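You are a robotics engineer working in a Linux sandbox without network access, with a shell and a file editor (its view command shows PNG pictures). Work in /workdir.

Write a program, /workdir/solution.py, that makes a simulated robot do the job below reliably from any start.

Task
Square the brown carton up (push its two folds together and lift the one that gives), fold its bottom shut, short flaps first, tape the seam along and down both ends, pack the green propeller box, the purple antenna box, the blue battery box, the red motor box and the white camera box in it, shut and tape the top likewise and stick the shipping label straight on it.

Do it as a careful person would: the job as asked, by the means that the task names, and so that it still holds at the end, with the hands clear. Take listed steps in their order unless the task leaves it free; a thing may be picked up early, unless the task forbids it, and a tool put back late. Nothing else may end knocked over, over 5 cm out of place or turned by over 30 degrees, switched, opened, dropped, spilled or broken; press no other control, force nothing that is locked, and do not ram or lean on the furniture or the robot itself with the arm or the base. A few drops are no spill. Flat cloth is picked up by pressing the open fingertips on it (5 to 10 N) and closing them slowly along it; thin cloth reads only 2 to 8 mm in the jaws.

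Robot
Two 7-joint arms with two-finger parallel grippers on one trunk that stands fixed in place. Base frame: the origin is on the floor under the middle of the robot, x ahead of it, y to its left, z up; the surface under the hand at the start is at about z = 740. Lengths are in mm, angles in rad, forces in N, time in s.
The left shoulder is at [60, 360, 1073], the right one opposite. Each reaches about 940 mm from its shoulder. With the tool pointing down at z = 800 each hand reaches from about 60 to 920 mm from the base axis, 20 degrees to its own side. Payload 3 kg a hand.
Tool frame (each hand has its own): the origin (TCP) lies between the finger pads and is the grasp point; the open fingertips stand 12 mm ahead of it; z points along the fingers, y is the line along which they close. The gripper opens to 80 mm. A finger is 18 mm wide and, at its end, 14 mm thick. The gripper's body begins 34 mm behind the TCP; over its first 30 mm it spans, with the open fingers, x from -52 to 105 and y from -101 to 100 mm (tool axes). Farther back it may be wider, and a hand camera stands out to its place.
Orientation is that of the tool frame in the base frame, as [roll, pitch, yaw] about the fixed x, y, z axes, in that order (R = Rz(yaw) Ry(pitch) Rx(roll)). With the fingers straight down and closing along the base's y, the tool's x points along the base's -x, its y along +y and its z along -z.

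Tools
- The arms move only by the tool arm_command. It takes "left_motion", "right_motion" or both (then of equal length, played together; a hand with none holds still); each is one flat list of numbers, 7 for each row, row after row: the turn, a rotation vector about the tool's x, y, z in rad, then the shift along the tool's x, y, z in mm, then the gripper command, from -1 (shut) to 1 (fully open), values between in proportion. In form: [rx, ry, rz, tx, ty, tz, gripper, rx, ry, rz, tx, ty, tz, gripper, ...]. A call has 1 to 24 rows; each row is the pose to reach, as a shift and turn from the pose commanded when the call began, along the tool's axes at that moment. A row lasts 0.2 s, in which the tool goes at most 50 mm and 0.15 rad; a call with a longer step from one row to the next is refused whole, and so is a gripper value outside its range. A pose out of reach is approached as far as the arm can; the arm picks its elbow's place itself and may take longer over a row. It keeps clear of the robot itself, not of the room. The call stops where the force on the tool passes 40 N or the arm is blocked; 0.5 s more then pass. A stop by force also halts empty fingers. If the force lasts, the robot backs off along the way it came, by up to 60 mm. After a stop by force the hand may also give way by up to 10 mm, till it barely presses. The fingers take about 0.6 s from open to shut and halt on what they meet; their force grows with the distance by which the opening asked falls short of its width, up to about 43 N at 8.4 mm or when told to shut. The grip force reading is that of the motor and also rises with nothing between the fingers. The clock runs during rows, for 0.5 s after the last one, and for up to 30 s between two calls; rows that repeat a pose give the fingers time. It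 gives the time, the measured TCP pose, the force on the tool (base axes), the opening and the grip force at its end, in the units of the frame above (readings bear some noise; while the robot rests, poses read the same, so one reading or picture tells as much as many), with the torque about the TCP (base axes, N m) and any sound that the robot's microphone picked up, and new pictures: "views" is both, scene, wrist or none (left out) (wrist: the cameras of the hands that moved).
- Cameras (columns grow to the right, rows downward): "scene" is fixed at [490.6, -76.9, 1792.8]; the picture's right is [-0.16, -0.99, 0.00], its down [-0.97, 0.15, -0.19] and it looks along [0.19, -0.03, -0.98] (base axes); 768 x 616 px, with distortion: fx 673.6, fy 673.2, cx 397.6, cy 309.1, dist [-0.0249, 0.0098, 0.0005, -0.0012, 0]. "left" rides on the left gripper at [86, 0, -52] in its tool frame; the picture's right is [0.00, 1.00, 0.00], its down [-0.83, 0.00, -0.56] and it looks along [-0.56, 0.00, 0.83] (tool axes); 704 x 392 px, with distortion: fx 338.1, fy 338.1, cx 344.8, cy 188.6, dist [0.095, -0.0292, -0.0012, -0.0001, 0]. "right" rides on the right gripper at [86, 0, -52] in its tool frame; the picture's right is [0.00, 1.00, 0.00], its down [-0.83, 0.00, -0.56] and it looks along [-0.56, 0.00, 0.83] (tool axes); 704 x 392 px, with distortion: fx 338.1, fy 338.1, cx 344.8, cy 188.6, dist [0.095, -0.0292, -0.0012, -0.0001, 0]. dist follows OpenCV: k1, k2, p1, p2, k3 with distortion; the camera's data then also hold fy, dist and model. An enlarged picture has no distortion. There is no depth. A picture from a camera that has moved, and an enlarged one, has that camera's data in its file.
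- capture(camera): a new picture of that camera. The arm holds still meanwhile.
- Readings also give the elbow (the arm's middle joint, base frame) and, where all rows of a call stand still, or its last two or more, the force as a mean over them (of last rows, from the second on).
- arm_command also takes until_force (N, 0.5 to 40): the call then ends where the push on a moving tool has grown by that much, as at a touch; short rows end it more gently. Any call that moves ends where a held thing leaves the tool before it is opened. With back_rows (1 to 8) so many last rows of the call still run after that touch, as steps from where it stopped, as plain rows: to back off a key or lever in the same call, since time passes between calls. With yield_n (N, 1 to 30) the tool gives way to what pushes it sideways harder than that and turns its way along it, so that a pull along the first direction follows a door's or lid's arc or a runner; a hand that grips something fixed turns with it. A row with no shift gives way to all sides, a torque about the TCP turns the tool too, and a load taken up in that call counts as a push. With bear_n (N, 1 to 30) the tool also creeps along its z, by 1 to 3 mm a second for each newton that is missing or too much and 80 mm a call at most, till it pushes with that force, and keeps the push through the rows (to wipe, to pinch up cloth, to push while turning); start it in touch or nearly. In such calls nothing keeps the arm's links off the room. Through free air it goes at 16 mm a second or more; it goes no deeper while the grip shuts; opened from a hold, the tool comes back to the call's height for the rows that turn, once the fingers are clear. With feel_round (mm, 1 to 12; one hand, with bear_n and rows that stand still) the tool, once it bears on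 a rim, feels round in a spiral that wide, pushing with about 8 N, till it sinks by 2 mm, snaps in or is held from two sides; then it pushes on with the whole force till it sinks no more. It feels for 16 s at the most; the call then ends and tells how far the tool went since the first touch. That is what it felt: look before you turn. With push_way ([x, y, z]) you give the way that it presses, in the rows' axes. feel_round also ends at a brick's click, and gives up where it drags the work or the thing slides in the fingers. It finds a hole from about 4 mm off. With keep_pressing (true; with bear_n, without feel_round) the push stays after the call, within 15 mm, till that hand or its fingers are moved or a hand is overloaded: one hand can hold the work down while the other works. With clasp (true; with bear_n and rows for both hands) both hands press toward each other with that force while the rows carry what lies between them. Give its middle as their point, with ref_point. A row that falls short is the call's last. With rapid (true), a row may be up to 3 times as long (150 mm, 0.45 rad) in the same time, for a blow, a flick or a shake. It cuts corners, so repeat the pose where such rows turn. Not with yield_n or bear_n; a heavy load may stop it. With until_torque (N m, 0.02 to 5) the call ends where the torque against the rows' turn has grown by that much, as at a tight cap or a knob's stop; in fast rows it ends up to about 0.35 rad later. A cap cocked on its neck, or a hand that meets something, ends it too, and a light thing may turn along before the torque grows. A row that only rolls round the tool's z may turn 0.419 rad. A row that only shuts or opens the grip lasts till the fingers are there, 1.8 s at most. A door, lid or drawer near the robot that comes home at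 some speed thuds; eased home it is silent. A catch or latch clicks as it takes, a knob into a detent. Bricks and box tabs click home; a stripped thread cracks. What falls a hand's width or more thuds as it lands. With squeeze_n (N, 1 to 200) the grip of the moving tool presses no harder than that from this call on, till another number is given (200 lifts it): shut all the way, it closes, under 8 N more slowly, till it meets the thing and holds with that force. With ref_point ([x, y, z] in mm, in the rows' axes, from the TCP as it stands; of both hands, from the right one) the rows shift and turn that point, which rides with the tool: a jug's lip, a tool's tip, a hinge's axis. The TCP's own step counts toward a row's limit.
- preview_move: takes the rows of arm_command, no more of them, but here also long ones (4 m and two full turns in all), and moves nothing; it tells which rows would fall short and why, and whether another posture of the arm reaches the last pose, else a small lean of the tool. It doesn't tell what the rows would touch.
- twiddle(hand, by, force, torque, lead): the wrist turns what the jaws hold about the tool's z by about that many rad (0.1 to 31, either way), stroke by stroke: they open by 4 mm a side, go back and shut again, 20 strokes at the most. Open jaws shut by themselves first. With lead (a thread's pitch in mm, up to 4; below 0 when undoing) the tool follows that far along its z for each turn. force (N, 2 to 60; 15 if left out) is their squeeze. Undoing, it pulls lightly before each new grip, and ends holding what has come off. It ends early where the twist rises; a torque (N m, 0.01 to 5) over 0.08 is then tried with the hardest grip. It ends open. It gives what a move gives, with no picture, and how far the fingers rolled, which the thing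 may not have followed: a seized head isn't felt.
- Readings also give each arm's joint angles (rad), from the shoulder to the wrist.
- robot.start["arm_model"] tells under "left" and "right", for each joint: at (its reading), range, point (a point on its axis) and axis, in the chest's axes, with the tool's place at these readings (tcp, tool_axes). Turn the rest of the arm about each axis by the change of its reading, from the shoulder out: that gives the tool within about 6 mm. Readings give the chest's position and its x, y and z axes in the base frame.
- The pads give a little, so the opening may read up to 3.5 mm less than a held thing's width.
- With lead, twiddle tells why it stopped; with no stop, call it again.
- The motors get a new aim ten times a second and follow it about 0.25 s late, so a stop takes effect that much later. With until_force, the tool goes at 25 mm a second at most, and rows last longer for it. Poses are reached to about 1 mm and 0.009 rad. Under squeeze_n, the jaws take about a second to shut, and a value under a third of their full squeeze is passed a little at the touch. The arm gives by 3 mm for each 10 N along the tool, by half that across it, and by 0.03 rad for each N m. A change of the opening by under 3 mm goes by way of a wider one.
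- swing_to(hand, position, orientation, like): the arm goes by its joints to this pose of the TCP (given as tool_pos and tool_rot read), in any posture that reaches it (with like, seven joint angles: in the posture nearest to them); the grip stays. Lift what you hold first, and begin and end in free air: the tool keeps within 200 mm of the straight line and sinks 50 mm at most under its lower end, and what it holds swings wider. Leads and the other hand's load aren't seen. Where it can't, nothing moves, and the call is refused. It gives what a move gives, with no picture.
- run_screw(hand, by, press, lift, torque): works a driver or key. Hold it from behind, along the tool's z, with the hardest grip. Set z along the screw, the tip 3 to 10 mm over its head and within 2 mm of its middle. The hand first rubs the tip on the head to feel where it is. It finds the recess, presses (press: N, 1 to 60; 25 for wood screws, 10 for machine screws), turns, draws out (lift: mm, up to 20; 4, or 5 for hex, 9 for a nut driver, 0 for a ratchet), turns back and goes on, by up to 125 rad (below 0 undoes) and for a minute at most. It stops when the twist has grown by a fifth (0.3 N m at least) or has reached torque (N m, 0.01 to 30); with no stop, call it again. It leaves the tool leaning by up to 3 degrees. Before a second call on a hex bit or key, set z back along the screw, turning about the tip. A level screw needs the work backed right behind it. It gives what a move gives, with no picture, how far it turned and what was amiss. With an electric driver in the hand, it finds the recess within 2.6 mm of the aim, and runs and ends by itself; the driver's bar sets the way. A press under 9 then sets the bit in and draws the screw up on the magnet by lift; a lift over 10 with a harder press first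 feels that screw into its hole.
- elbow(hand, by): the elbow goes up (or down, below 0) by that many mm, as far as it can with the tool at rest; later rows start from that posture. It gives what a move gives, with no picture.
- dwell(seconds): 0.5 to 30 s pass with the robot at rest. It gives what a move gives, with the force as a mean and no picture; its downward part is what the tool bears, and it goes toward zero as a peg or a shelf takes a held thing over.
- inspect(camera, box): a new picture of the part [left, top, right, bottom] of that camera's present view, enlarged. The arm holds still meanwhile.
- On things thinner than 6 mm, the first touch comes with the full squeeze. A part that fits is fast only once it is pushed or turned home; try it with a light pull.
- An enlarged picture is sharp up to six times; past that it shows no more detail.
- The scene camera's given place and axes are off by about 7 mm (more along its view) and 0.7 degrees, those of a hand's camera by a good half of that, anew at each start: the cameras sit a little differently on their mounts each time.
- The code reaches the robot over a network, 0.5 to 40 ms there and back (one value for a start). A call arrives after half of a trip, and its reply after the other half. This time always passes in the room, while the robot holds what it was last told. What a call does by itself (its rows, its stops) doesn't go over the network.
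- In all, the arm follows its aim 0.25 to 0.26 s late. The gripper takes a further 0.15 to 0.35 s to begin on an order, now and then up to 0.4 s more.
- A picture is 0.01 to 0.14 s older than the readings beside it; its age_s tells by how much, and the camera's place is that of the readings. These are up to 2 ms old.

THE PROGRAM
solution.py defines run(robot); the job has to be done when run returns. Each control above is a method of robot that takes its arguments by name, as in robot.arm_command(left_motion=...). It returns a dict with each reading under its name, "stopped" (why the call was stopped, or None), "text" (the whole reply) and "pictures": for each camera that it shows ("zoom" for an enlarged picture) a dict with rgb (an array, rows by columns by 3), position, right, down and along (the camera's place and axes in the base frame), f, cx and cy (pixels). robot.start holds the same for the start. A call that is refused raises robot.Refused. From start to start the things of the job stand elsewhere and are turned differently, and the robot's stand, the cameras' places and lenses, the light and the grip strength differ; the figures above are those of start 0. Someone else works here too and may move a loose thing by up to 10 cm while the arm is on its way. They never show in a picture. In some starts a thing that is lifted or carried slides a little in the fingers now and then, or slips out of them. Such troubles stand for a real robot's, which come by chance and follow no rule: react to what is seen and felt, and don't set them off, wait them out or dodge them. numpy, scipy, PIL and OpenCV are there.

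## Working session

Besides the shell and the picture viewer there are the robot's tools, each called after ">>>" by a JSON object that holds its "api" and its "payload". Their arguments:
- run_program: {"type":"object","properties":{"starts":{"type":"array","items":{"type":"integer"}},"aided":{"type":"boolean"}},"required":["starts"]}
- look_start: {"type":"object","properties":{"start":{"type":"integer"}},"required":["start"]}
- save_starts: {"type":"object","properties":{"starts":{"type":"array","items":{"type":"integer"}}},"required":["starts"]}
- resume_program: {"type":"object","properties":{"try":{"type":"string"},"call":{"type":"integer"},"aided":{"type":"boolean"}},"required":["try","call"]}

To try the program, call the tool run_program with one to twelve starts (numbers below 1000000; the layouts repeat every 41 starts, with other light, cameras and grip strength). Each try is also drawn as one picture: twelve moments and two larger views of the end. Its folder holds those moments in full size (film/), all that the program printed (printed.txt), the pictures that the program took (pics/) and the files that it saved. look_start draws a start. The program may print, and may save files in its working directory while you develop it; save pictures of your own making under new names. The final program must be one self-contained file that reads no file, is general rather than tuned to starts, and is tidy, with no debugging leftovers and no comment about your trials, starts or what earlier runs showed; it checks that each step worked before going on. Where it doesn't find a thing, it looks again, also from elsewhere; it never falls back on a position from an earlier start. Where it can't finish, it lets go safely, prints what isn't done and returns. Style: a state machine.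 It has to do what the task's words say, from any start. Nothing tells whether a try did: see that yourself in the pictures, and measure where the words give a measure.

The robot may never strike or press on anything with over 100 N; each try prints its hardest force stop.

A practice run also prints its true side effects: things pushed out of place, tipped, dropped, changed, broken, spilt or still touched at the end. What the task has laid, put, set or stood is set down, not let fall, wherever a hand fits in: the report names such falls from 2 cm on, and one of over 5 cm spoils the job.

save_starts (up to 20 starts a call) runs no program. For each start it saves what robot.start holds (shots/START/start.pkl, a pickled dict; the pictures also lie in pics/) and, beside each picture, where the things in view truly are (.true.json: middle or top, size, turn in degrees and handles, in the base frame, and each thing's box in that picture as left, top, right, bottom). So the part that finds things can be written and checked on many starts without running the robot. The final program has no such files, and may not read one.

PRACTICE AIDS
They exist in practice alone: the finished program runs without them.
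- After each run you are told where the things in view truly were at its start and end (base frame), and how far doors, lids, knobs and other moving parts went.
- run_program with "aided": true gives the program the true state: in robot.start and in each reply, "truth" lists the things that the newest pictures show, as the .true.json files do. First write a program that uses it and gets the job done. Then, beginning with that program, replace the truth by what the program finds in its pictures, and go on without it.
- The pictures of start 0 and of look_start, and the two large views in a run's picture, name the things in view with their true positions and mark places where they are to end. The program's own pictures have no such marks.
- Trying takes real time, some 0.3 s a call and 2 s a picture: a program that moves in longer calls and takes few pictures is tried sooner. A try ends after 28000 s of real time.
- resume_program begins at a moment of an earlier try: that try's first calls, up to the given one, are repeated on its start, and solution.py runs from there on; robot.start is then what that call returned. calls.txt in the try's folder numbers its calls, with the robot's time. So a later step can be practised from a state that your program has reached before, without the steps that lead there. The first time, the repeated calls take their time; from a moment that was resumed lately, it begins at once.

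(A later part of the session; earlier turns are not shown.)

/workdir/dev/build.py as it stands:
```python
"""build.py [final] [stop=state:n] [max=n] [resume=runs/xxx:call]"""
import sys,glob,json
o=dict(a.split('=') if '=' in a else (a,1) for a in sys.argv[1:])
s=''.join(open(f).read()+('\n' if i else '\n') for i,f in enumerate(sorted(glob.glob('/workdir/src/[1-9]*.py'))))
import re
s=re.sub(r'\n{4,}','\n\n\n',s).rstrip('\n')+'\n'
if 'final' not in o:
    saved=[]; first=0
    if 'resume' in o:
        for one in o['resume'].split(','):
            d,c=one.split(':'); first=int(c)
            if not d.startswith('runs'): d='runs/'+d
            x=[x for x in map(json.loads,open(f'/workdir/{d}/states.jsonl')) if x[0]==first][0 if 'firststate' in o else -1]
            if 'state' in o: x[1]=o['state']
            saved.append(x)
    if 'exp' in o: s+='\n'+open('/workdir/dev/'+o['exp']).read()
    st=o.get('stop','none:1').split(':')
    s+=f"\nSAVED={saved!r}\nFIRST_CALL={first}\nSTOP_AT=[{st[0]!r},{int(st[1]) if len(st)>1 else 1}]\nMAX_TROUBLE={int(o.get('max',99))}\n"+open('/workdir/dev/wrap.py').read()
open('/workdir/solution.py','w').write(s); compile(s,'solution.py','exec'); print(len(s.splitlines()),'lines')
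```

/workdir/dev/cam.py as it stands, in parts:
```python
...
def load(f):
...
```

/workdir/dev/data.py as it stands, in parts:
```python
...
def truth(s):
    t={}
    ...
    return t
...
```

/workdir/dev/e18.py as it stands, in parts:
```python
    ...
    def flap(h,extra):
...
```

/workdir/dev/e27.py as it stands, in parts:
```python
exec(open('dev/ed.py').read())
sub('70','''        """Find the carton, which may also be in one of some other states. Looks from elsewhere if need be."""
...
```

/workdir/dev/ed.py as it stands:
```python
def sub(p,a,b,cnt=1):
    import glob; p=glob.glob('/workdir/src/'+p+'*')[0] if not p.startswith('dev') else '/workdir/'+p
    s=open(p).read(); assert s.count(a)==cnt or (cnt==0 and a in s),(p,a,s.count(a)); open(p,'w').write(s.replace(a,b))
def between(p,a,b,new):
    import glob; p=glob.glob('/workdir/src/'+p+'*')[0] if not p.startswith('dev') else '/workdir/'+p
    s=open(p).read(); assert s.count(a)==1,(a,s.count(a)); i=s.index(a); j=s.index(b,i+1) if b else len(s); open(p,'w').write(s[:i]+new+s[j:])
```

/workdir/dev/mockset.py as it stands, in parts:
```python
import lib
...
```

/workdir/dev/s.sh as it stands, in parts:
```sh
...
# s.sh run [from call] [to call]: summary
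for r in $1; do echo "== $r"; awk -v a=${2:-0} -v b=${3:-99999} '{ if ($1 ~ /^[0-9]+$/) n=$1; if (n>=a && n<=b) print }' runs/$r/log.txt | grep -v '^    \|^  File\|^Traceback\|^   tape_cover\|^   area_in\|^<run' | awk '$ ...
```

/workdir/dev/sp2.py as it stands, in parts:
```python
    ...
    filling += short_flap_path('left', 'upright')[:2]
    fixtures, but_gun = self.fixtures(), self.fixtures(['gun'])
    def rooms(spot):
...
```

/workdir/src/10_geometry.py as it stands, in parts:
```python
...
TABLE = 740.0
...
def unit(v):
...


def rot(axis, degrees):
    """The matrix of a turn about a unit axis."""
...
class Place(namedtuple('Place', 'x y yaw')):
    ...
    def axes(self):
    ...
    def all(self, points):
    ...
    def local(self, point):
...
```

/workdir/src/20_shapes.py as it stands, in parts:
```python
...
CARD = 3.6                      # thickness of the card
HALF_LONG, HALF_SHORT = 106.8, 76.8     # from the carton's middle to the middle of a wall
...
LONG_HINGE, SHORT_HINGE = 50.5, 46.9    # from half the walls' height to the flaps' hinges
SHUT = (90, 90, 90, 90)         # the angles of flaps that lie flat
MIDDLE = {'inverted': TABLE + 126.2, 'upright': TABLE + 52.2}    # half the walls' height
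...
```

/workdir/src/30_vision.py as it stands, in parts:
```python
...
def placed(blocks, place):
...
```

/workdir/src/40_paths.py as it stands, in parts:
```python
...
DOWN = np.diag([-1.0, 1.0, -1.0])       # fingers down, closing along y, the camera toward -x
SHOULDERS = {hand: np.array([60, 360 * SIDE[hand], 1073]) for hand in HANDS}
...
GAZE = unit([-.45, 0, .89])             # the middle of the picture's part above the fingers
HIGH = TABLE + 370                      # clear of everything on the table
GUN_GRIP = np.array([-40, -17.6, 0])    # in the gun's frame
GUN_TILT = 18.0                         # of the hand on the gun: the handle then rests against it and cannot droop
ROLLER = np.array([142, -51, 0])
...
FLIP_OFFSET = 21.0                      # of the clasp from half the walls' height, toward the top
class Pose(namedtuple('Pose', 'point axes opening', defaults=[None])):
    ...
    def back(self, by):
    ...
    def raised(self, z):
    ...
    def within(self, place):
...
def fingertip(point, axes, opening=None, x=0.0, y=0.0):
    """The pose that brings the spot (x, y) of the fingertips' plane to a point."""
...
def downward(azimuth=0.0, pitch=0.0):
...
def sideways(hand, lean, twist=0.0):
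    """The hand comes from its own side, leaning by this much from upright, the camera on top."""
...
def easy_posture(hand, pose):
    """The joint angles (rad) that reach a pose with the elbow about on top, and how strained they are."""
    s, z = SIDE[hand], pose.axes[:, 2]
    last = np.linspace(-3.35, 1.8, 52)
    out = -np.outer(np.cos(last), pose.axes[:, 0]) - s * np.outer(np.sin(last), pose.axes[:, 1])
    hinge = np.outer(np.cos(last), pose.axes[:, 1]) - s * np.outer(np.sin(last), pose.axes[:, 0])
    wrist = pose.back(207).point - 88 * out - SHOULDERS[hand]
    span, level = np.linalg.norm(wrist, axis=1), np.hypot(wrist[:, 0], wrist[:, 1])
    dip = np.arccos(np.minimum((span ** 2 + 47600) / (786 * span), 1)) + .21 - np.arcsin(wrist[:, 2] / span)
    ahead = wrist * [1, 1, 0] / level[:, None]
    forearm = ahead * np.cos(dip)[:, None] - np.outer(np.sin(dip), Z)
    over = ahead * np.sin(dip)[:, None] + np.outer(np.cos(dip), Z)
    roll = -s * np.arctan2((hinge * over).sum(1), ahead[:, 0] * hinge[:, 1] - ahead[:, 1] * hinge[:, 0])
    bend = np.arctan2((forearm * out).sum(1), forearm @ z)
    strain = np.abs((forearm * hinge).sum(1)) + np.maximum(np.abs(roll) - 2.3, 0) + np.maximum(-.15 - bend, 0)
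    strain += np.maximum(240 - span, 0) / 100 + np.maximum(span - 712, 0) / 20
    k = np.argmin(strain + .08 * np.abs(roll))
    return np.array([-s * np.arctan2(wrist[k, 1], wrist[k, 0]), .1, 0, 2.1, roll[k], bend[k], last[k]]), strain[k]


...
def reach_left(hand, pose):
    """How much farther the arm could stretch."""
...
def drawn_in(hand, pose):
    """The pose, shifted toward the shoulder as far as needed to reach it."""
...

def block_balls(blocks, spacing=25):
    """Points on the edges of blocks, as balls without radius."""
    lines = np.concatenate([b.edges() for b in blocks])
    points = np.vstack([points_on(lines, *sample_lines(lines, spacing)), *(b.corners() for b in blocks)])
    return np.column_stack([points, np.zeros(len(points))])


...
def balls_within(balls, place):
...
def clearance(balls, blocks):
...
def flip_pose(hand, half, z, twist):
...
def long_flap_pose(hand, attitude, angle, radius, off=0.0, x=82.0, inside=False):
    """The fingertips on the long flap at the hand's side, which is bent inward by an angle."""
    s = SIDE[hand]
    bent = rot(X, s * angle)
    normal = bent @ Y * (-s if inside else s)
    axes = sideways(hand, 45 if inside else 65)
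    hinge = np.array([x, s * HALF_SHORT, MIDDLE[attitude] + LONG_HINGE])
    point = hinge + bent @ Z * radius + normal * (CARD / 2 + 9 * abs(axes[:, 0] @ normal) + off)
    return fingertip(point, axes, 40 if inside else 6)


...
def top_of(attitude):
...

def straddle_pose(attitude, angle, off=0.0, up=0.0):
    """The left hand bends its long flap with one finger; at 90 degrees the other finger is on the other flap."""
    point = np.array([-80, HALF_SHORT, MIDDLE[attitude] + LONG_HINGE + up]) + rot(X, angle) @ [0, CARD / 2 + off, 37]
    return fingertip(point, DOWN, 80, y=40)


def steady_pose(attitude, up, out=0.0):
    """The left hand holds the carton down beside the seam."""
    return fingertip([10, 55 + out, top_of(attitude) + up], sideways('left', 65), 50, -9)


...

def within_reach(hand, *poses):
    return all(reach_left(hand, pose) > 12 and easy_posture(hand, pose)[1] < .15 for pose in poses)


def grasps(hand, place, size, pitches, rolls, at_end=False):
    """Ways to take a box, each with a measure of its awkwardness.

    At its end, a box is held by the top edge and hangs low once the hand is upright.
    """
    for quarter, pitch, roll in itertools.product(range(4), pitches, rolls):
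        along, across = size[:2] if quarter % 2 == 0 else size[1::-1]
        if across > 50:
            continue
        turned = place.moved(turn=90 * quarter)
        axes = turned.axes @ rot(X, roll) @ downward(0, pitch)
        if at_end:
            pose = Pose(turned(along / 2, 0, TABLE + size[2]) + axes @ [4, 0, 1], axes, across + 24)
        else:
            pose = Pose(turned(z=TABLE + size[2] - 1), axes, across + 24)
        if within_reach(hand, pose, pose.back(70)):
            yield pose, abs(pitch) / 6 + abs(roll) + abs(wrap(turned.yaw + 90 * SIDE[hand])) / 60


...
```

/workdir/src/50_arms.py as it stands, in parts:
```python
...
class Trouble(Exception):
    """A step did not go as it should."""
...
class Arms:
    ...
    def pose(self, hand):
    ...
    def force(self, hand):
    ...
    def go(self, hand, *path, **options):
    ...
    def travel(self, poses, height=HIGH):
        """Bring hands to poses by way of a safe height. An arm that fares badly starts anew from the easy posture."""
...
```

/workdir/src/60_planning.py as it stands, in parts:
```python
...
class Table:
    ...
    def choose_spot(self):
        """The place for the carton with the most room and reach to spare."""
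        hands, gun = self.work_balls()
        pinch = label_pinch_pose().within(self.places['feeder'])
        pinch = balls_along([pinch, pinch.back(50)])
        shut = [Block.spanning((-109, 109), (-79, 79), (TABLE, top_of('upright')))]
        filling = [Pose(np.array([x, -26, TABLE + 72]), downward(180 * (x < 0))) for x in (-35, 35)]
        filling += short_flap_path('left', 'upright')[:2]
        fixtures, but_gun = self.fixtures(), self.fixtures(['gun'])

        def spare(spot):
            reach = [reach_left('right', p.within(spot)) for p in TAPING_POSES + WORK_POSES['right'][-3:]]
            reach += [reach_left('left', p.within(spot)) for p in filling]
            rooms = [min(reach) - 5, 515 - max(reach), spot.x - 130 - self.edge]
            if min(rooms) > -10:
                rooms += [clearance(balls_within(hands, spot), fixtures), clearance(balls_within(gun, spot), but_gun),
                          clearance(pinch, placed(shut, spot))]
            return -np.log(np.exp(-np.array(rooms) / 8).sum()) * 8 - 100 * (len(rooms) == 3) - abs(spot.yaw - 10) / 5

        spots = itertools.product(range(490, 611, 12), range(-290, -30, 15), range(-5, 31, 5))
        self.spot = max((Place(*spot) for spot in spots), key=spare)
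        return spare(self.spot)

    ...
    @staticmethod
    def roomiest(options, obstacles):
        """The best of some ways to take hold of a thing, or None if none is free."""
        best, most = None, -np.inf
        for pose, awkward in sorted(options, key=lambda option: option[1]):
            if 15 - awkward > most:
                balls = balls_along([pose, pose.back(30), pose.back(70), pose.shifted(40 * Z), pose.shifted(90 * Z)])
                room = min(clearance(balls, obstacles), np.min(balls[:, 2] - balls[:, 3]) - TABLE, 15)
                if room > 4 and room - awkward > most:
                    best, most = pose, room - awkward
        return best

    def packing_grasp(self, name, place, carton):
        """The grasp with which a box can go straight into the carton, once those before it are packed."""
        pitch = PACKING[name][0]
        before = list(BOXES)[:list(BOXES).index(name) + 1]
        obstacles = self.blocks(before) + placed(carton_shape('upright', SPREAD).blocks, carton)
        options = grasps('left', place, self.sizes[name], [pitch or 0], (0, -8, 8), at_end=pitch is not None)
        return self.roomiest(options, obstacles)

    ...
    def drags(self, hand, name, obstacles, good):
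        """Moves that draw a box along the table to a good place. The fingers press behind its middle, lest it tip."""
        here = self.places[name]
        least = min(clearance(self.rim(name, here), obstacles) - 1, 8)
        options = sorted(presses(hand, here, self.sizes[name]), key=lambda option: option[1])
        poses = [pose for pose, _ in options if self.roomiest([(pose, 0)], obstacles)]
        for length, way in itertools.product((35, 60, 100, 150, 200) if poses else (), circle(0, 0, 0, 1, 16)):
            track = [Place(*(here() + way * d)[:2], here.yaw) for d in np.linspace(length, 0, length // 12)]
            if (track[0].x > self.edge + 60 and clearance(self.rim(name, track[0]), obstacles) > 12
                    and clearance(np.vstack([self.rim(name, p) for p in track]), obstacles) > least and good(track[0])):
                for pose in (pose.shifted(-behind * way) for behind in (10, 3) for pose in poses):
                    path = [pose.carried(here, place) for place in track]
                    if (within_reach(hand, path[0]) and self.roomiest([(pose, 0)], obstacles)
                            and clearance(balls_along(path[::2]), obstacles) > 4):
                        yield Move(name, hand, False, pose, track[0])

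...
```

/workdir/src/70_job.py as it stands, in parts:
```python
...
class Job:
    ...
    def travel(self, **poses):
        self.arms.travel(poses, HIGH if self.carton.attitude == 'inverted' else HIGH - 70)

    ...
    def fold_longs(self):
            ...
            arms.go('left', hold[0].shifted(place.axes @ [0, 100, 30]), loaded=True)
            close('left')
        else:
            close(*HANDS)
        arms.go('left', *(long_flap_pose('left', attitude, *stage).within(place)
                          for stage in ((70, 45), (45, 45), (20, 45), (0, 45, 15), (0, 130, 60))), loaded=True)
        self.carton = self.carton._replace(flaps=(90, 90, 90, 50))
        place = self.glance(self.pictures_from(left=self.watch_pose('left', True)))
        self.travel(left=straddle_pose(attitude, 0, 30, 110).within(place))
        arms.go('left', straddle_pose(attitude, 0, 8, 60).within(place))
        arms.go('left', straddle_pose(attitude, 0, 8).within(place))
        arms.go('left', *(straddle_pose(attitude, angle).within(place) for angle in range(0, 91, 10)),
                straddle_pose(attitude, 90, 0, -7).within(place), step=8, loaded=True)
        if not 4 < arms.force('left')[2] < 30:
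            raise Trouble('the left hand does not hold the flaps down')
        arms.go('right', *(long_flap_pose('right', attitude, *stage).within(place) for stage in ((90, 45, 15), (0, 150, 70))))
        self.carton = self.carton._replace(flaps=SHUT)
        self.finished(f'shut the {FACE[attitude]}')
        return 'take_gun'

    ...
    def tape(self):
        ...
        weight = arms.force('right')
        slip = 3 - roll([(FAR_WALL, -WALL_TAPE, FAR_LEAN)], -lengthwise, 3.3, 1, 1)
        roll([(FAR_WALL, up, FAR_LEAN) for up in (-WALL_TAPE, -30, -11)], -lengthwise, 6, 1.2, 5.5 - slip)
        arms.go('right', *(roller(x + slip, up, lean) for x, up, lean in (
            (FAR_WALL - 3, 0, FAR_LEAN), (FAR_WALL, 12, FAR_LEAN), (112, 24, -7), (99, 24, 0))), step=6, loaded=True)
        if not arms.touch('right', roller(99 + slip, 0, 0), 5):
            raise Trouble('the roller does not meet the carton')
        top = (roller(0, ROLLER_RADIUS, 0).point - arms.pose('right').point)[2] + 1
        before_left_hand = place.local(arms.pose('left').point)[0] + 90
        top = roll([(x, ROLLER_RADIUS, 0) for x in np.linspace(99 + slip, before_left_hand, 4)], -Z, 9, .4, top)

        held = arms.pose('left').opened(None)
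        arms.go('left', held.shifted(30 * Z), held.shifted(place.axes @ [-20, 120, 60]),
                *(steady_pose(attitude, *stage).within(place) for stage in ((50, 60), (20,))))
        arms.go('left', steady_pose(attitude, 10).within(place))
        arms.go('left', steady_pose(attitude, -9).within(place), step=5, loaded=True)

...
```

```bash
cd /workdir; export OMP_NUM_THREADS=1; python - <<'E'
exec(open('dev/ed.py').read())
sub('40','''def block_balls(blocks''','''def forearm_balls(hand, pose):
    """The forearm's broad end, which stands off from the tool's axis toward the shoulder."""
    point, z = pose.back(207).point, pose.axes[:, 2]
    hinge = unit(np.cross(z, SHOULDERS[hand] - point))
    return np.array([(*(point + 88 * np.cross(hinge, z) + along * hinge), 60) for along in (-85, 0, 85)])


def block_balls(blocks''')
sub('40','''np.maximum(240 - span, 0) / 100''','''np.maximum(260 - span, 0) / 100''')
sub('40','''    axes = sideways(hand, 45 if inside else 65)
''','''    axes = downward(-90 * s, -22) if inside else sideways(hand, 65)
''')
between('40','def straddle_pose','def steady_pose','''def catching_pose(attitude, angle, off=0.0, up=0.0):
    """The left hand bends its long flap with one finger, leaning away from the right arm."""
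    point = np.array([-80, HALF_SHORT, MIDDLE[attitude] + LONG_HINGE + up]) + rot(X, angle) @ [0, CARD / 2 + off, 39]
    return fingertip(point, rot(X, -18) @ DOWN, 80, y=40)


def straddle_pose(attitude):
    """The left hand presses a finger on each long flap."""
    return fingertip([-80, 0, top_of(attitude) - 6], downward(0, -8), 80)


''')
sub('40','''def within_reach(hand, *poses):
    return all(reach_left(hand, pose) > 12 and easy_posture(hand, pose)[1] < .15 for pose in poses)
''','''def within_reach(hand, pose):
    """Whether an arm can come down to a pose without strain."""
    poses = pose, pose.back(70), drawn_in(hand, pose.back(70).raised(LOW_WAY))
    return all(reach_left(hand, pose) > 12 and easy_posture(hand, pose)[1] < .15 for pose in poses)
''')
sub('40','within_reach(hand, pose, pose.back(70))','within_reach(hand, pose)',2)
sub('60','within_reach(hand, pose, pose.back(70))','within_reach(hand, pose)')
sub('40','''HIGH = TABLE + 370                      # clear of everything on the table
''','''HIGH = TABLE + 370                      # clear of everything on the table
LOW_WAY = TABLE + 300                   # the same, unless the carton stands on its open flaps
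''')
sub('70','else HIGH - 70)','else LOW_WAY)')
sub('60','def roomiest(options, obstacles):','def roomiest(hand, options, obstacles):')
sub('60','''                room = min(clearance(balls, obstacles), np.min''','''                balls = np.vstack([balls, forearm_balls(hand, pose)])
                room = min(clearance(balls, obstacles), np.min''')
sub('60','''at_end=pitch is not None)
        return self.roomiest(options''','''at_end=pitch is not None)
        return self.roomiest('left', options''')
sub('60','''        return self.roomiest(options''','''        return self.roomiest(hand, options''')
sub('60','self.roomiest([(pose, 0)]','self.roomiest(hand, [(pose, 0)]',2)
sub('60','''            if min(rooms) > -10:
                rooms += [clearance(balls_within(hands, spot), fixtures), clearance(balls_within(gun, spot), but_gun),
                          clearance(pinch, placed(shut, spot))]
''','''            if min(rooms) > -10:
                rooms += [clearance(balls_within(hands, spot), fixtures), clearance(balls_within(gun, spot), but_gun),
                          clearance(pinch, placed(shut, spot)), 55 - 100 * easy_posture('left', clasp.within(spot))[1]]
''')
sub('60','''        fixtures, but_gun =''','''        clasp = flip_pose('left', HALF_SHORT, MIDDLE['upright'] + FLIP_OFFSET, 0)
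        fixtures, but_gun =''')
sub('60',' - 100 * (len(rooms) == 3) - abs(spot.yaw - 10) / 5',' - 100 * (len(rooms) == 3) - spot.yaw / 5')
sub('60','range(-5, 31, 5))','(20, 23, 26, 30))')
between('70',"        self.travel(left=straddle_pose(attitude, 0, 30, 110)","        self.carton = self.carton._replace(flaps=SHUT)",'''        self.travel(left=catching_pose(attitude, 0, 110, 70).within(place))
        arms.go('left', catching_pose(attitude, 0, 10, 50).within(place))
        arms.go('left', catching_pose(attitude, 0, 10).within(place))
        arms.go('left', *(catching_pose(attitude, angle).within(place) for angle in range(0, 91, 10)), step=8, loaded=True)
        arms.go('right', *(long_flap_pose('right', attitude, *stage).within(place)
                           for stage in ((70, 45), (45, 45), (20, 45), (0, 45, 15), (0, 130, 90))), loaded=True)
        arms.go('left', straddle_pose(attitude).within(place), step=3, turn=3, loaded=True)
        if not 4 < arms.force('left')[2] < 30:
            raise Trouble('the left hand does not hold the flaps down')
''')
sub('70',"before_left_hand = place.local(arms.pose('left').point)[0] + 90","before_left_hand = place.local(arms.pose('left').point)[0] + 100")
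E
rm dev/spots.pkl; python dev/sp2.py 2 3 36 | cut -c1-10 >/dev/null; time python dev/mv.py 2>&1 | cut -c1-250; python - <<'E'
import pickle
SP=pickle.load(open('/workdir/dev/spots.pkl','rb')); print({s:SP[s][0] for s in SP})
E
```

```text
0 3s purple:l[674,130,-6]->[508,215,0] red:l[537,28,-18]->[633,140,-45] white:l[785,22,-87]->[733,165,0] |
1 11s green:l[738,-28,7]->[485,140,0] purple:l[760,58,177]->[510,290,180] blue:l[705,-115,-15]->[410,340,45] white:l[583,-107,-24]->[735,40,45] |
2 14s green:l[529,105,-13]->[380,85,0] blue:l[669,-17,258]->[380,185,270] purple:l DRAG[655,175,165]->[620,175,165] purple:l[620,175,165]->[405,310,225] |
3 22s green:l[689,-13,-33]->[355,150,-90] purple:l[620,94,8]->[630,100,45] blue:l[452,-12,232]->[405,300,225] red:l[441,89,161]->[430,425,180] white:l DRAG[520,91,147]->[562,133,147] purple:l[630,100,45]->[655,50,135] |
4 2s blue:l[544,102,38]->[605,120,45] red:l[449,84,50]->[405,120,45] |
5 6s green:l[795,134,15]->[548,285,45] purple:l[669,179,-69]->[698,160,-90] blue:l[626,76,142]->[448,335,135] |
6 17s red:l[544,-91,177]->[410,90,180] green:r[786,-232,96]->[510,190,45] blue:l[721,-19,-16]->[510,315,0] purple:l[767,82,186]->[410,240,180] |
7 3s green:l[668,95,-13]->[485,245,0] purple:l[592,2,-81]->[635,70,-90] blue:l[745,3,114]->[735,45,135] |
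8 7s green:l[651,-9,158]->[355,75,180] purple:l[594,162,184]->[605,150,225] blue:l[531,5,75]->[605,25,0] red:l[428,-16,263]->[380,175,270] |
9 10s green:l[527,-60,196]->[385,70,180] blue:l[685,-21,-4]->[460,170,0] red:l[622,43,14]->[460,270,45] purple:l[641,121,-10]->[460,395,-45] |
10 4s blue:l[684,34,122]->[435,290,135] white:l[535,108,194]->[560,115,225] |
11 3s white:l[640,-106,-56]->[410,105,-45] purple:l DRAG[577,123,-22]->[564,155,-22] |
12 6s green:l[754,2,4]->[510,220,45] purple:l[502,-27,77]->[410,95,90] blue:l[567,115,173]->[410,270,180] white:l[642,25,165]->[660,20,180] |
13 3s purple:l[771,205,158]->[560,310,135] red:l[603,18,207]->[610,85,180] |
14 5s purple:l[524,56,58]->[410,95,45] red:l[609,-57,75]->[535,170,90] white:l[521,-37,67]->[360,170,45] |
15 10s green:l[698,25,6]->[460,205,45] purple:l[628,113,123]->[385,80,90] blue:l[593,12,102]->[635,55,90] red:l[501,-22,-78]->[385,255,-45] white:l[483,103,-65]->[460,330,-45] |
16 15s blue:l[649,18,9]->[405,165,0] red:l[588,163,257]->[555,165,225] white:l[529,68,-14]->[330,90,-45] green:l DRAG[695,103,-4]->[663,90,-4] green:l[663,90,-4]->[405,290,45] purple:l[676,160,-5]->[630,115,45] |
17 2s green:l[504,88,72]->[410,105,90] blue:l DRAG[767,91,72]->[742,66,72] |
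18 13s blue:l[502,-38,105]->[410,150,90] red:l[422,-38,20]->[460,250,45] green:l DRAG[722,-1,92]->[747,24,92] purple:l DRAG[620,120,20]->[655,120,20] purple:l[655,120,20]->[435,350,45] |
19 10s green:l[616,9,65]->[460,155,45] purple:l[683,130,-19]->[460,305,-45] red:l[481,-16,-69]->[360,80,-45] blue:l DRAG[740,-18,78]->[669,53,78] |
20 14s purple:l[680,88,7]->[660,55,90] red:l[563,6,181]->[560,130,180] blue:l[771,11,-2]->[560,230,0] green:l DRAG[804,122,-88]->[712,84,-88] |
21 8s green:l[617,77,212]->[505,140,315] purple:l[625,169,170]->[380,215,180] blue:l[382,27,-47]->[330,65,-45] red:l[518,18,5]->[630,90,45] white:l[620,-10,73]->[405,115,45] |
22 7s green:l[492,54,74]->[374,155,90] blue:l[661,44,118]->[474,305,90] red:l[792,-2,262]->[374,305,225] |
23 8s green:l[662,89,-27]->[460,200,0] purple:l[615,186,173]->[410,100,180] blue:l[633,-9,130]->[660,75,180] red:l[547,70,13]->[585,150,-45] white:l[550,-28,186]->[435,300,180] |
24 3s green:l[596,94,260]->[435,240,225] red:l[536,-5,-68]->[585,40,-90] |
25 2s green:l[531,246,269]->[535,270,180] purple:l[724,223,259]->[685,245,135] |
26 6s purple:l[679,179,195]->[380,230,180] blue:l[623,-10,-57]->[380,105,-45] red:l[476,39,214]->[330,30,225] |
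27 10s green:l[796,81,9]->[485,230,0] purple:l[770,167,44]->[510,355,45] blue:l[674,11,59]->[710,80,45] red:l[547,69,122]->[410,380,135] |
28 6s green:l[508,73,-56]->[410,155,-90] red:l[604,4,208]->[460,280,225] white:l DRAG[790,227,203]->[690,227,203] |
29 3s purple:l[701,188,-14]->[529,255,0] blue:l[560,65,152]->[429,155,135] |
30 7s green:l[703,35,-14]->[510,200,45] purple:l[688,111,-3]->[410,100,0] blue:l[568,59,190]->[610,25,225] |
31 10s green:l[709,157,27]->[443,190,45] blue:l[656,60,77]->[343,90,45] red:l[482,29,-80]->[668,140,-45] white:l[587,89,-70]->[393,265,-45] |
32 3s blue:l[791,-4,146]->[785,20,-135] white:l[799,-88,-84]->[585,120,-135] purple:r[889,-97,217]->[560,220,225] |
33 5s purple:l[480,182,184]->[405,200,180] blue:l[591,31,-10]->[605,25,0] red:l[473,22,24]->[380,50,45] green:l DRAG[635,177,179]->[593,135,179] |
34 4s purple:l[724,96,-17]->[510,240,0] blue:l[560,-34,75]->[410,90,90] |
35 3s green:l[670,161,-40]->[405,270,-90] blue:l[559,82,130]->[630,95,135] |
36 8s red:l[495,-44,-22]->[380,20,-45] white:l[571,-34,146]->[405,120,135] green:l DRAG[650,-68,91]->[663,-36,91] blue:l DRAG[776,61,-4]->[676,61,-4] |
37 5s green:l[648,46,14]->[430,165,0] blue:l[654,171,-52]->[655,140,-45] red:l[533,-17,-83]->[630,40,-45] white:l[462,55,209]->[380,65,225] |
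38 4s purple:l[627,233,181]->[405,255,180] blue:l[534,26,242]->[330,155,225] |
39 13s green:l[547,46,166]->[435,170,180] blue:l[714,3,-13]->[460,270,-360] red:r[795,-121,-33]->[660,20,-45] purple:l DRAG[724,121,210]->[689,121,210] purple:l[689,121,210]->[385,70,180] |
40 3s white:l[838,42,30]->[510,340,45] |
{0: (538, -110, 30), 1: (538, -185, 26), 2: (550, -140, 26), 3: (526, -200, 23), 4: (550, -155, 26), 5: (550, -65, 30), 6: (538, -185, 26), 7: (550, -155, 26), 8: (526, -200, 23), 9: (550, -155, 26), 10: (538, -110, 30), 11: (526, -170, 26), 12: (550, -155, 26), 13: (550, -140, 26), 14: (550, -155, 26), 15: (550, -170, 26), 16: (538, -110, 30), 17: (538, -170, 26), 18: (526, -125, 30), 19: (550, -170, 26), 20: (550, -170, 26), 21: (550, -185, 26), 22: (538, -95, 30), 23: (562, -125, 26), 24: (538, -185, 26), 25: (550, -80, 30), 26: (526, -170, 26), 27: (538, -95, 30), 28: (538, -95, 30), 29: (550, -170, 26), 30: (526, -200, 23), 31: (526, -110, 30), 32: (550, -155, 26), 33: (526, -200, 23), 34: (526, -185, 26), 35: (514, -155, 26), 36: (526, -230, 26), 37: (550, -185, 26), 38: (526, -170, 26), 39: (550, -155, 26), 40: (562, -110, 26)}
real	6m39.026s
user	6m36.980s
sys	0m0.084s
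```

```bash
cd /workdir; for f in $(grep -l 'left the tool' runs/*/log.txt); do echo "== $f"; grep -B3 'STOP.*left the tool' $f | grep -v '^STATE\|^--\|^TROUBLE' | sed -E 's/, /,/g; s/ q\[[^]]*\]//g; s/>travel:[0-9]+>travel:[0-9]+/>tr/; s/; the commanded.*//' | cut -c1-210; done; ls runs/069_start2 runs/069_start2/film
```

```text
== runs/054_start13/log.txt
248 t479  pack:2012>pick_up:1604>grip:1189 | L [711.2,152.9,763.1] F[-0.1,0.7,0.6] o34.8
249 t480  pack:2013 | L [710.1,155.6,822.4] F[0.1,0.6,-0.6] o34.8
250 t482  pack:2016>tr>rise:1200 | L [712.2,155.9,1041.7] F[0.1,0.1,-1.2] o34.8
251 t484  pack:2016>tr | L [677.0,65.5,1040.5] F[-0.7,-0.7,-0.3] o0.0 TEXT heard: thud STOP stopped in row 9 (left hand): the held thing left the tool
319 t609  pack:2012>pick_up:1601 | L [730.9,189.9,789.3] F[0.6,0.1,-0.2] o52.1
320 t611  pack:2012>pick_up:1602 | L [742.6,188.6,768.3] F[-0.2,-0.3,0.5] o52.1
321 t613  pack:2012>pick_up:1604>grip:1189 | L [742.7,188.6,768.3] F[0.0,0.1,0.5] o26.9
322 t615  pack:2013 | L [741.0,191.0,827.3] F[0.3,0.2,0.4] o0.0 STOP stopped in row 3 (left hand): the held thing left the tool
== runs/054_start17/log.txt
126 t226  take_gun:1895>pick_up:1604>grip:1189 | (l F[-1.0,2.0,16.0]) | R [765.3,-536.7,773.0] F[-0.5,-0.2,-0.3] o22.1
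127 t230  take_gun:1896 | (l F[-0.0,2.0,16.0]) | R [501.0,-580.0,1114.3] F[0.0,0.2,-4.7] o22.1
128 t233  tape:1921 | (l F[-3.0,0.0,9.0]) | R [616.1,-337.8,1154.2] F[0.5,0.6,-0.6] o0.0 TEXT heard: thud //  STOP stopped in row 13 (right hand): the held thing left the tool
== runs/054_start25/log.txt
265 t487  pack:2012>pick_up:1604>grip:1189 | L [467.5,179.9,773.9] F[1.3,-0.2,-0.3] o39.1
266 t488  pack:2013 | L [468.0,182.9,834.5] F[0.2,0.7,0.4] o39.1
267 t489  pack:2016>tr>rise:1200 | L [467.3,179.4,1039.7] F[0.2,0.5,0.0] o39.7
268 t491  pack:2016>tr | L [475.7,129.3,1039.9] F[0.4,-0.8,0.7] o7.3 TEXT heard: thud //  STOP stopped in row 5 (left hand): the held thing left the tool
== runs/069_start15/log.txt
343 t661  pack:2039>pick_up:1619 | L [383.3,106.1,771.5] F[0.1,-0.2,-0.2] o62.0
344 t663  pack:2039>pick_up:1621>grip:1200 | L [383.2,106.1,771.3] F[0.6,-0.2,-1.1] o38.0
345 t664  pack:2040 | L [383.6,104.9,831.3] F[1.1,0.5,0.3] o38.2
346 t665  pack:2043>tr>rise:1211 | L [381.3,106.1,909.6] F[-1.3,-0.5,1.6] o0.3 STOP stopped in row 4 (left hand): the held thing left the tool
== runs/069_start2/log.txt
161 t316  tape:1970 | (l F[0.0,2.0,22.0]) | R [353.8,-228.8,1041.6] F[-2.7,-1.7,-2.5] o22.1 TEXT heard: snap
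162 t317  tape:1971 | (l F[-0.0,1.0,22.0]) | R [330.7,-241.6,1041.5] F[1.2,-0.3,-3.5] o22.1
163 t320  tape:1972 | (l F[-1.0,1.0,22.0]) | R [601.4,-340.5,1159.3] F[-0.1,0.3,-1.1] o3.7 TEXT heard: thud
164 t321  tape:1973 | L [482.6,-65.7,962.7] F[-1.3,0.0,2.0] o49.7 | (r F[-2.0,3.0,4.0]) STOP stopped in row 3 (right hand): the held thing left the tool
== runs/069_start28/log.txt
343 t643  pack:2039>pick_up:1621>grip:1200 | L [536.9,193.5,768.0] F[0.3,-0.5,0.4] o26.9
344 t645  pack:2040 | L [536.3,193.4,828.9] F[0.2,0.3,0.8] o26.9
345 t646  pack:2043>tr>rise:1211 | L [536.1,191.1,1040.9] F[0.5,0.5,0.0] o26.9
346 t648  pack:2043>tr | L [540.3,124.7,1039.5] F[0.4,-1.1,-0.4] o0.0 TEXT heard: thud STOP stopped in row 9 (left hand): the held thing left the tool
== runs/069_start39/log.txt
82 t150  clear:1767>rearrange:1653>pick_up:1619 | L [701.2,108.2,764.9] F[-0.9,0.0,1.7] o51.7
83 t152  clear:1767>rearrange:1653>pick_up:1621>grip:1200 | L [701.2,108.2,765.1] F[-0.9,0.4,2.3] o30.4
84 t153  clear:1767>rearrange:1654 | L [701.2,109.6,824.2] F[0.3,0.4,-0.5] o24.2
85 t154  clear:1767>rearrange:1656>set_down:1628>tr>rise:1211 | L [702.3,111.6,859.6] F[-0.1,-0.5,3.7] o0.3 STOP stopped in row 3 (left hand): the held thing left the tool
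runs/069_start2:
calls.txt
film
film.png
log.txt
pics
printed.txt
solution.py
states.jsonl
truth.jsonl

runs/069_start2/film:
00_0s.png
01_19s.png
02_59s.png
03_74s.png
04_92s.png
05_124s.png
06_150s.png
07_196s.png
08_231s.png
09_273s.png
10_343s.png
11_399s.png
```

```bash
cd /workdir; python - <<'E'
from PIL import Image
ims=[Image.open(f'runs/069_start2/film/{n}.png').convert('RGB') for n in ('09_273s','10_343s','11_399s')]
w,h=ims[0].size; o=Image.new('RGB',(w*2,h))
for i,m in enumerate(ims[1:]): o.paste(m,(i*w,0))
o.save('/tmp/a.png'); print(o.size)
E
cat runs/069_start2/printed.txt; grep -n 'gun' runs/069_start2/log.txt | grep -v take_gun: | cut -c1-200; python - <<'E'
import json
for r in ('069_start2','054_start17'):
  for l in open(f'/workdir/runs/{r}/truth.jsonl'):
    n,cam,tr,js=json.loads(l)
    g=[x for x in tr if 'gun' in x['name']]
    if g and n>120: print(r,n,cam,{k:v for k,v in g[0].items() if k not in('name',)})
E
```

```text
(1280, 400)
tape: stopped in row 3 (right hand): the held thing left the tool; the commanded pose is now the measured one
take_gun: the gun thing is not to be seen
while letting go: the left hand fell 81 mm short
fold_longs: the left hand fell 81 mm short
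while letting go: the left hand fell 51 mm short
dev stop: fold_longs the left hand fell 51 mm short call 217
end t 399 calls 217
28:     rec gun True [675.8, -547.3, 5.8] err [-1.2, 0.7, -0.2] cpu 0.8 true ([677.0, -548.0, 769.0], 6.0, 0)
219:STATE take_gun call 124 t 243
227:     rec gun True [676.7, -546.7, 6.1] err [-0.3, 1.3, 0.1] cpu 0.2 true ([677.0, -548.0, 769.0], 6.0, 0)
297:STATE take_gun call 189 t 366
303:   REC gun False [676.7, -546.7, 6.1] err [999.0] cpu 0.2 true ([677.0, -548.0, 769.0], 6.0, 0)
309:   REC gun False [676.7, -546.7, 6.1] err [999.0] cpu 0.2 true ([677.0, -548.0, 769.0], 6.0, 0)
314:   REC gun False [676.7, -546.7, 6.1] err [999.0] cpu 0.3 true ([677.0, -548.0, 769.0], 6.0, 0)
319:   REC gun False [676.7, -546.7, 6.1] err [999.0] cpu 0.2 true ([677.0, -548.0, 769.0], 6.0, 0)
324:   REC gun False [676.7, -546.7, 6.1] err [999.0] cpu 0.2 true ([677.0, -548.0, 769.0], 6.0, 0)
325:TROUBLE take_gun Trouble('the gun thing is not to be seen')
069_start2 127 right {'centre': [677.0, -548.0, 769.0], 'size': [307.0, 125.0, 58.0], 'yaw': 6.0, 'tilt': 0, 'foot_top_z': [740.0, 798.0], 'handles': [[585.0, -575.0, 769.0]]}
054_start17 122 right {'centre': [803.0, -515.0, 769.0], 'size': [307.0, 125.0, 58.0], 'yaw': 8.0, 'tilt': 0, 'foot_top_z': [740.0, 798.0], 'handles': [[713.0, -545.0, 769.0]]}
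054_start17 155 right {'centre': [726.0, -414.0, 789.0], 'size': [307.0, 125.0, 58.0], 'yaw': 145.0, 'tilt': 90, 'foot_top_z': [676.0, 903.0], 'handles': [[802.0, -468.0, 772.0]]}
054_start17 158 right {'centre': [726.0, -414.0, 789.0], 'size': [307.0, 125.0, 58.0], 'yaw': 145.0, 'tilt': 90, 'foot_top_z': [676.0, 903.0], 'handles': [[802.0, -468.0, 772.0]]}
```

View /tmp/a.png

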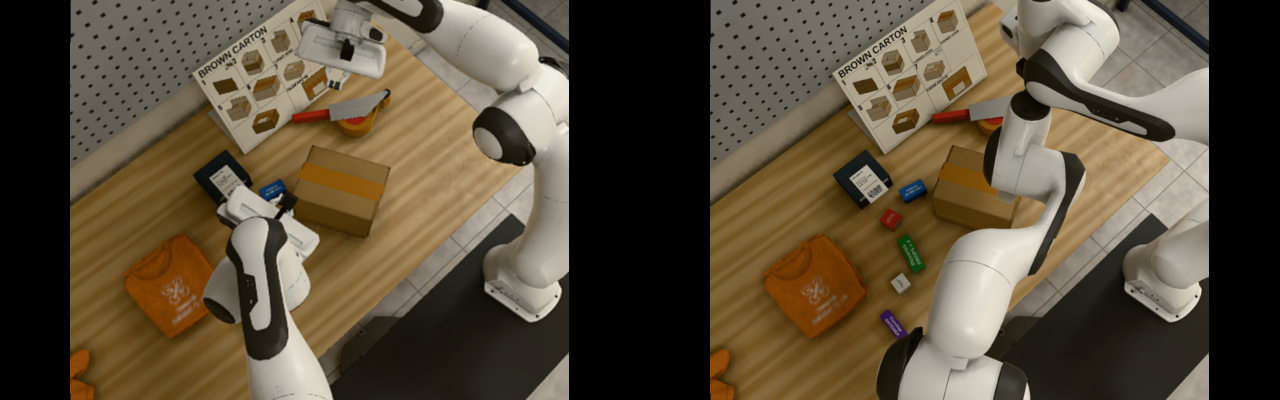

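```bash
cd /workdir; export OMP_NUM_THREADS=1; python dev/mock.py 21 2>&1 | tail -12 | cut -c1-400; python dev/build.py max=4
```

```text
clear 15 calls 26s; clear 14 calls 20s; clear 14 calls 20s; clear 14 calls 19s; clear 14 calls 21s; clear 0 calls 0s; slide 10 calls 23s; slide 2 calls 2s; square 11 calls 29s; assess 2 calls 3s; stand 8 calls 17s; assess 2 calls 3s; fold_shorts 7 calls 20s; turn 9 calls 18s; turn 0 calls 0s; fold_longs 15 calls 29s; take_gun 7 calls 14s; tape 27 calls 56s; put_gun 5 calls 10s; check_tape 3 calls 
2255 lines
```

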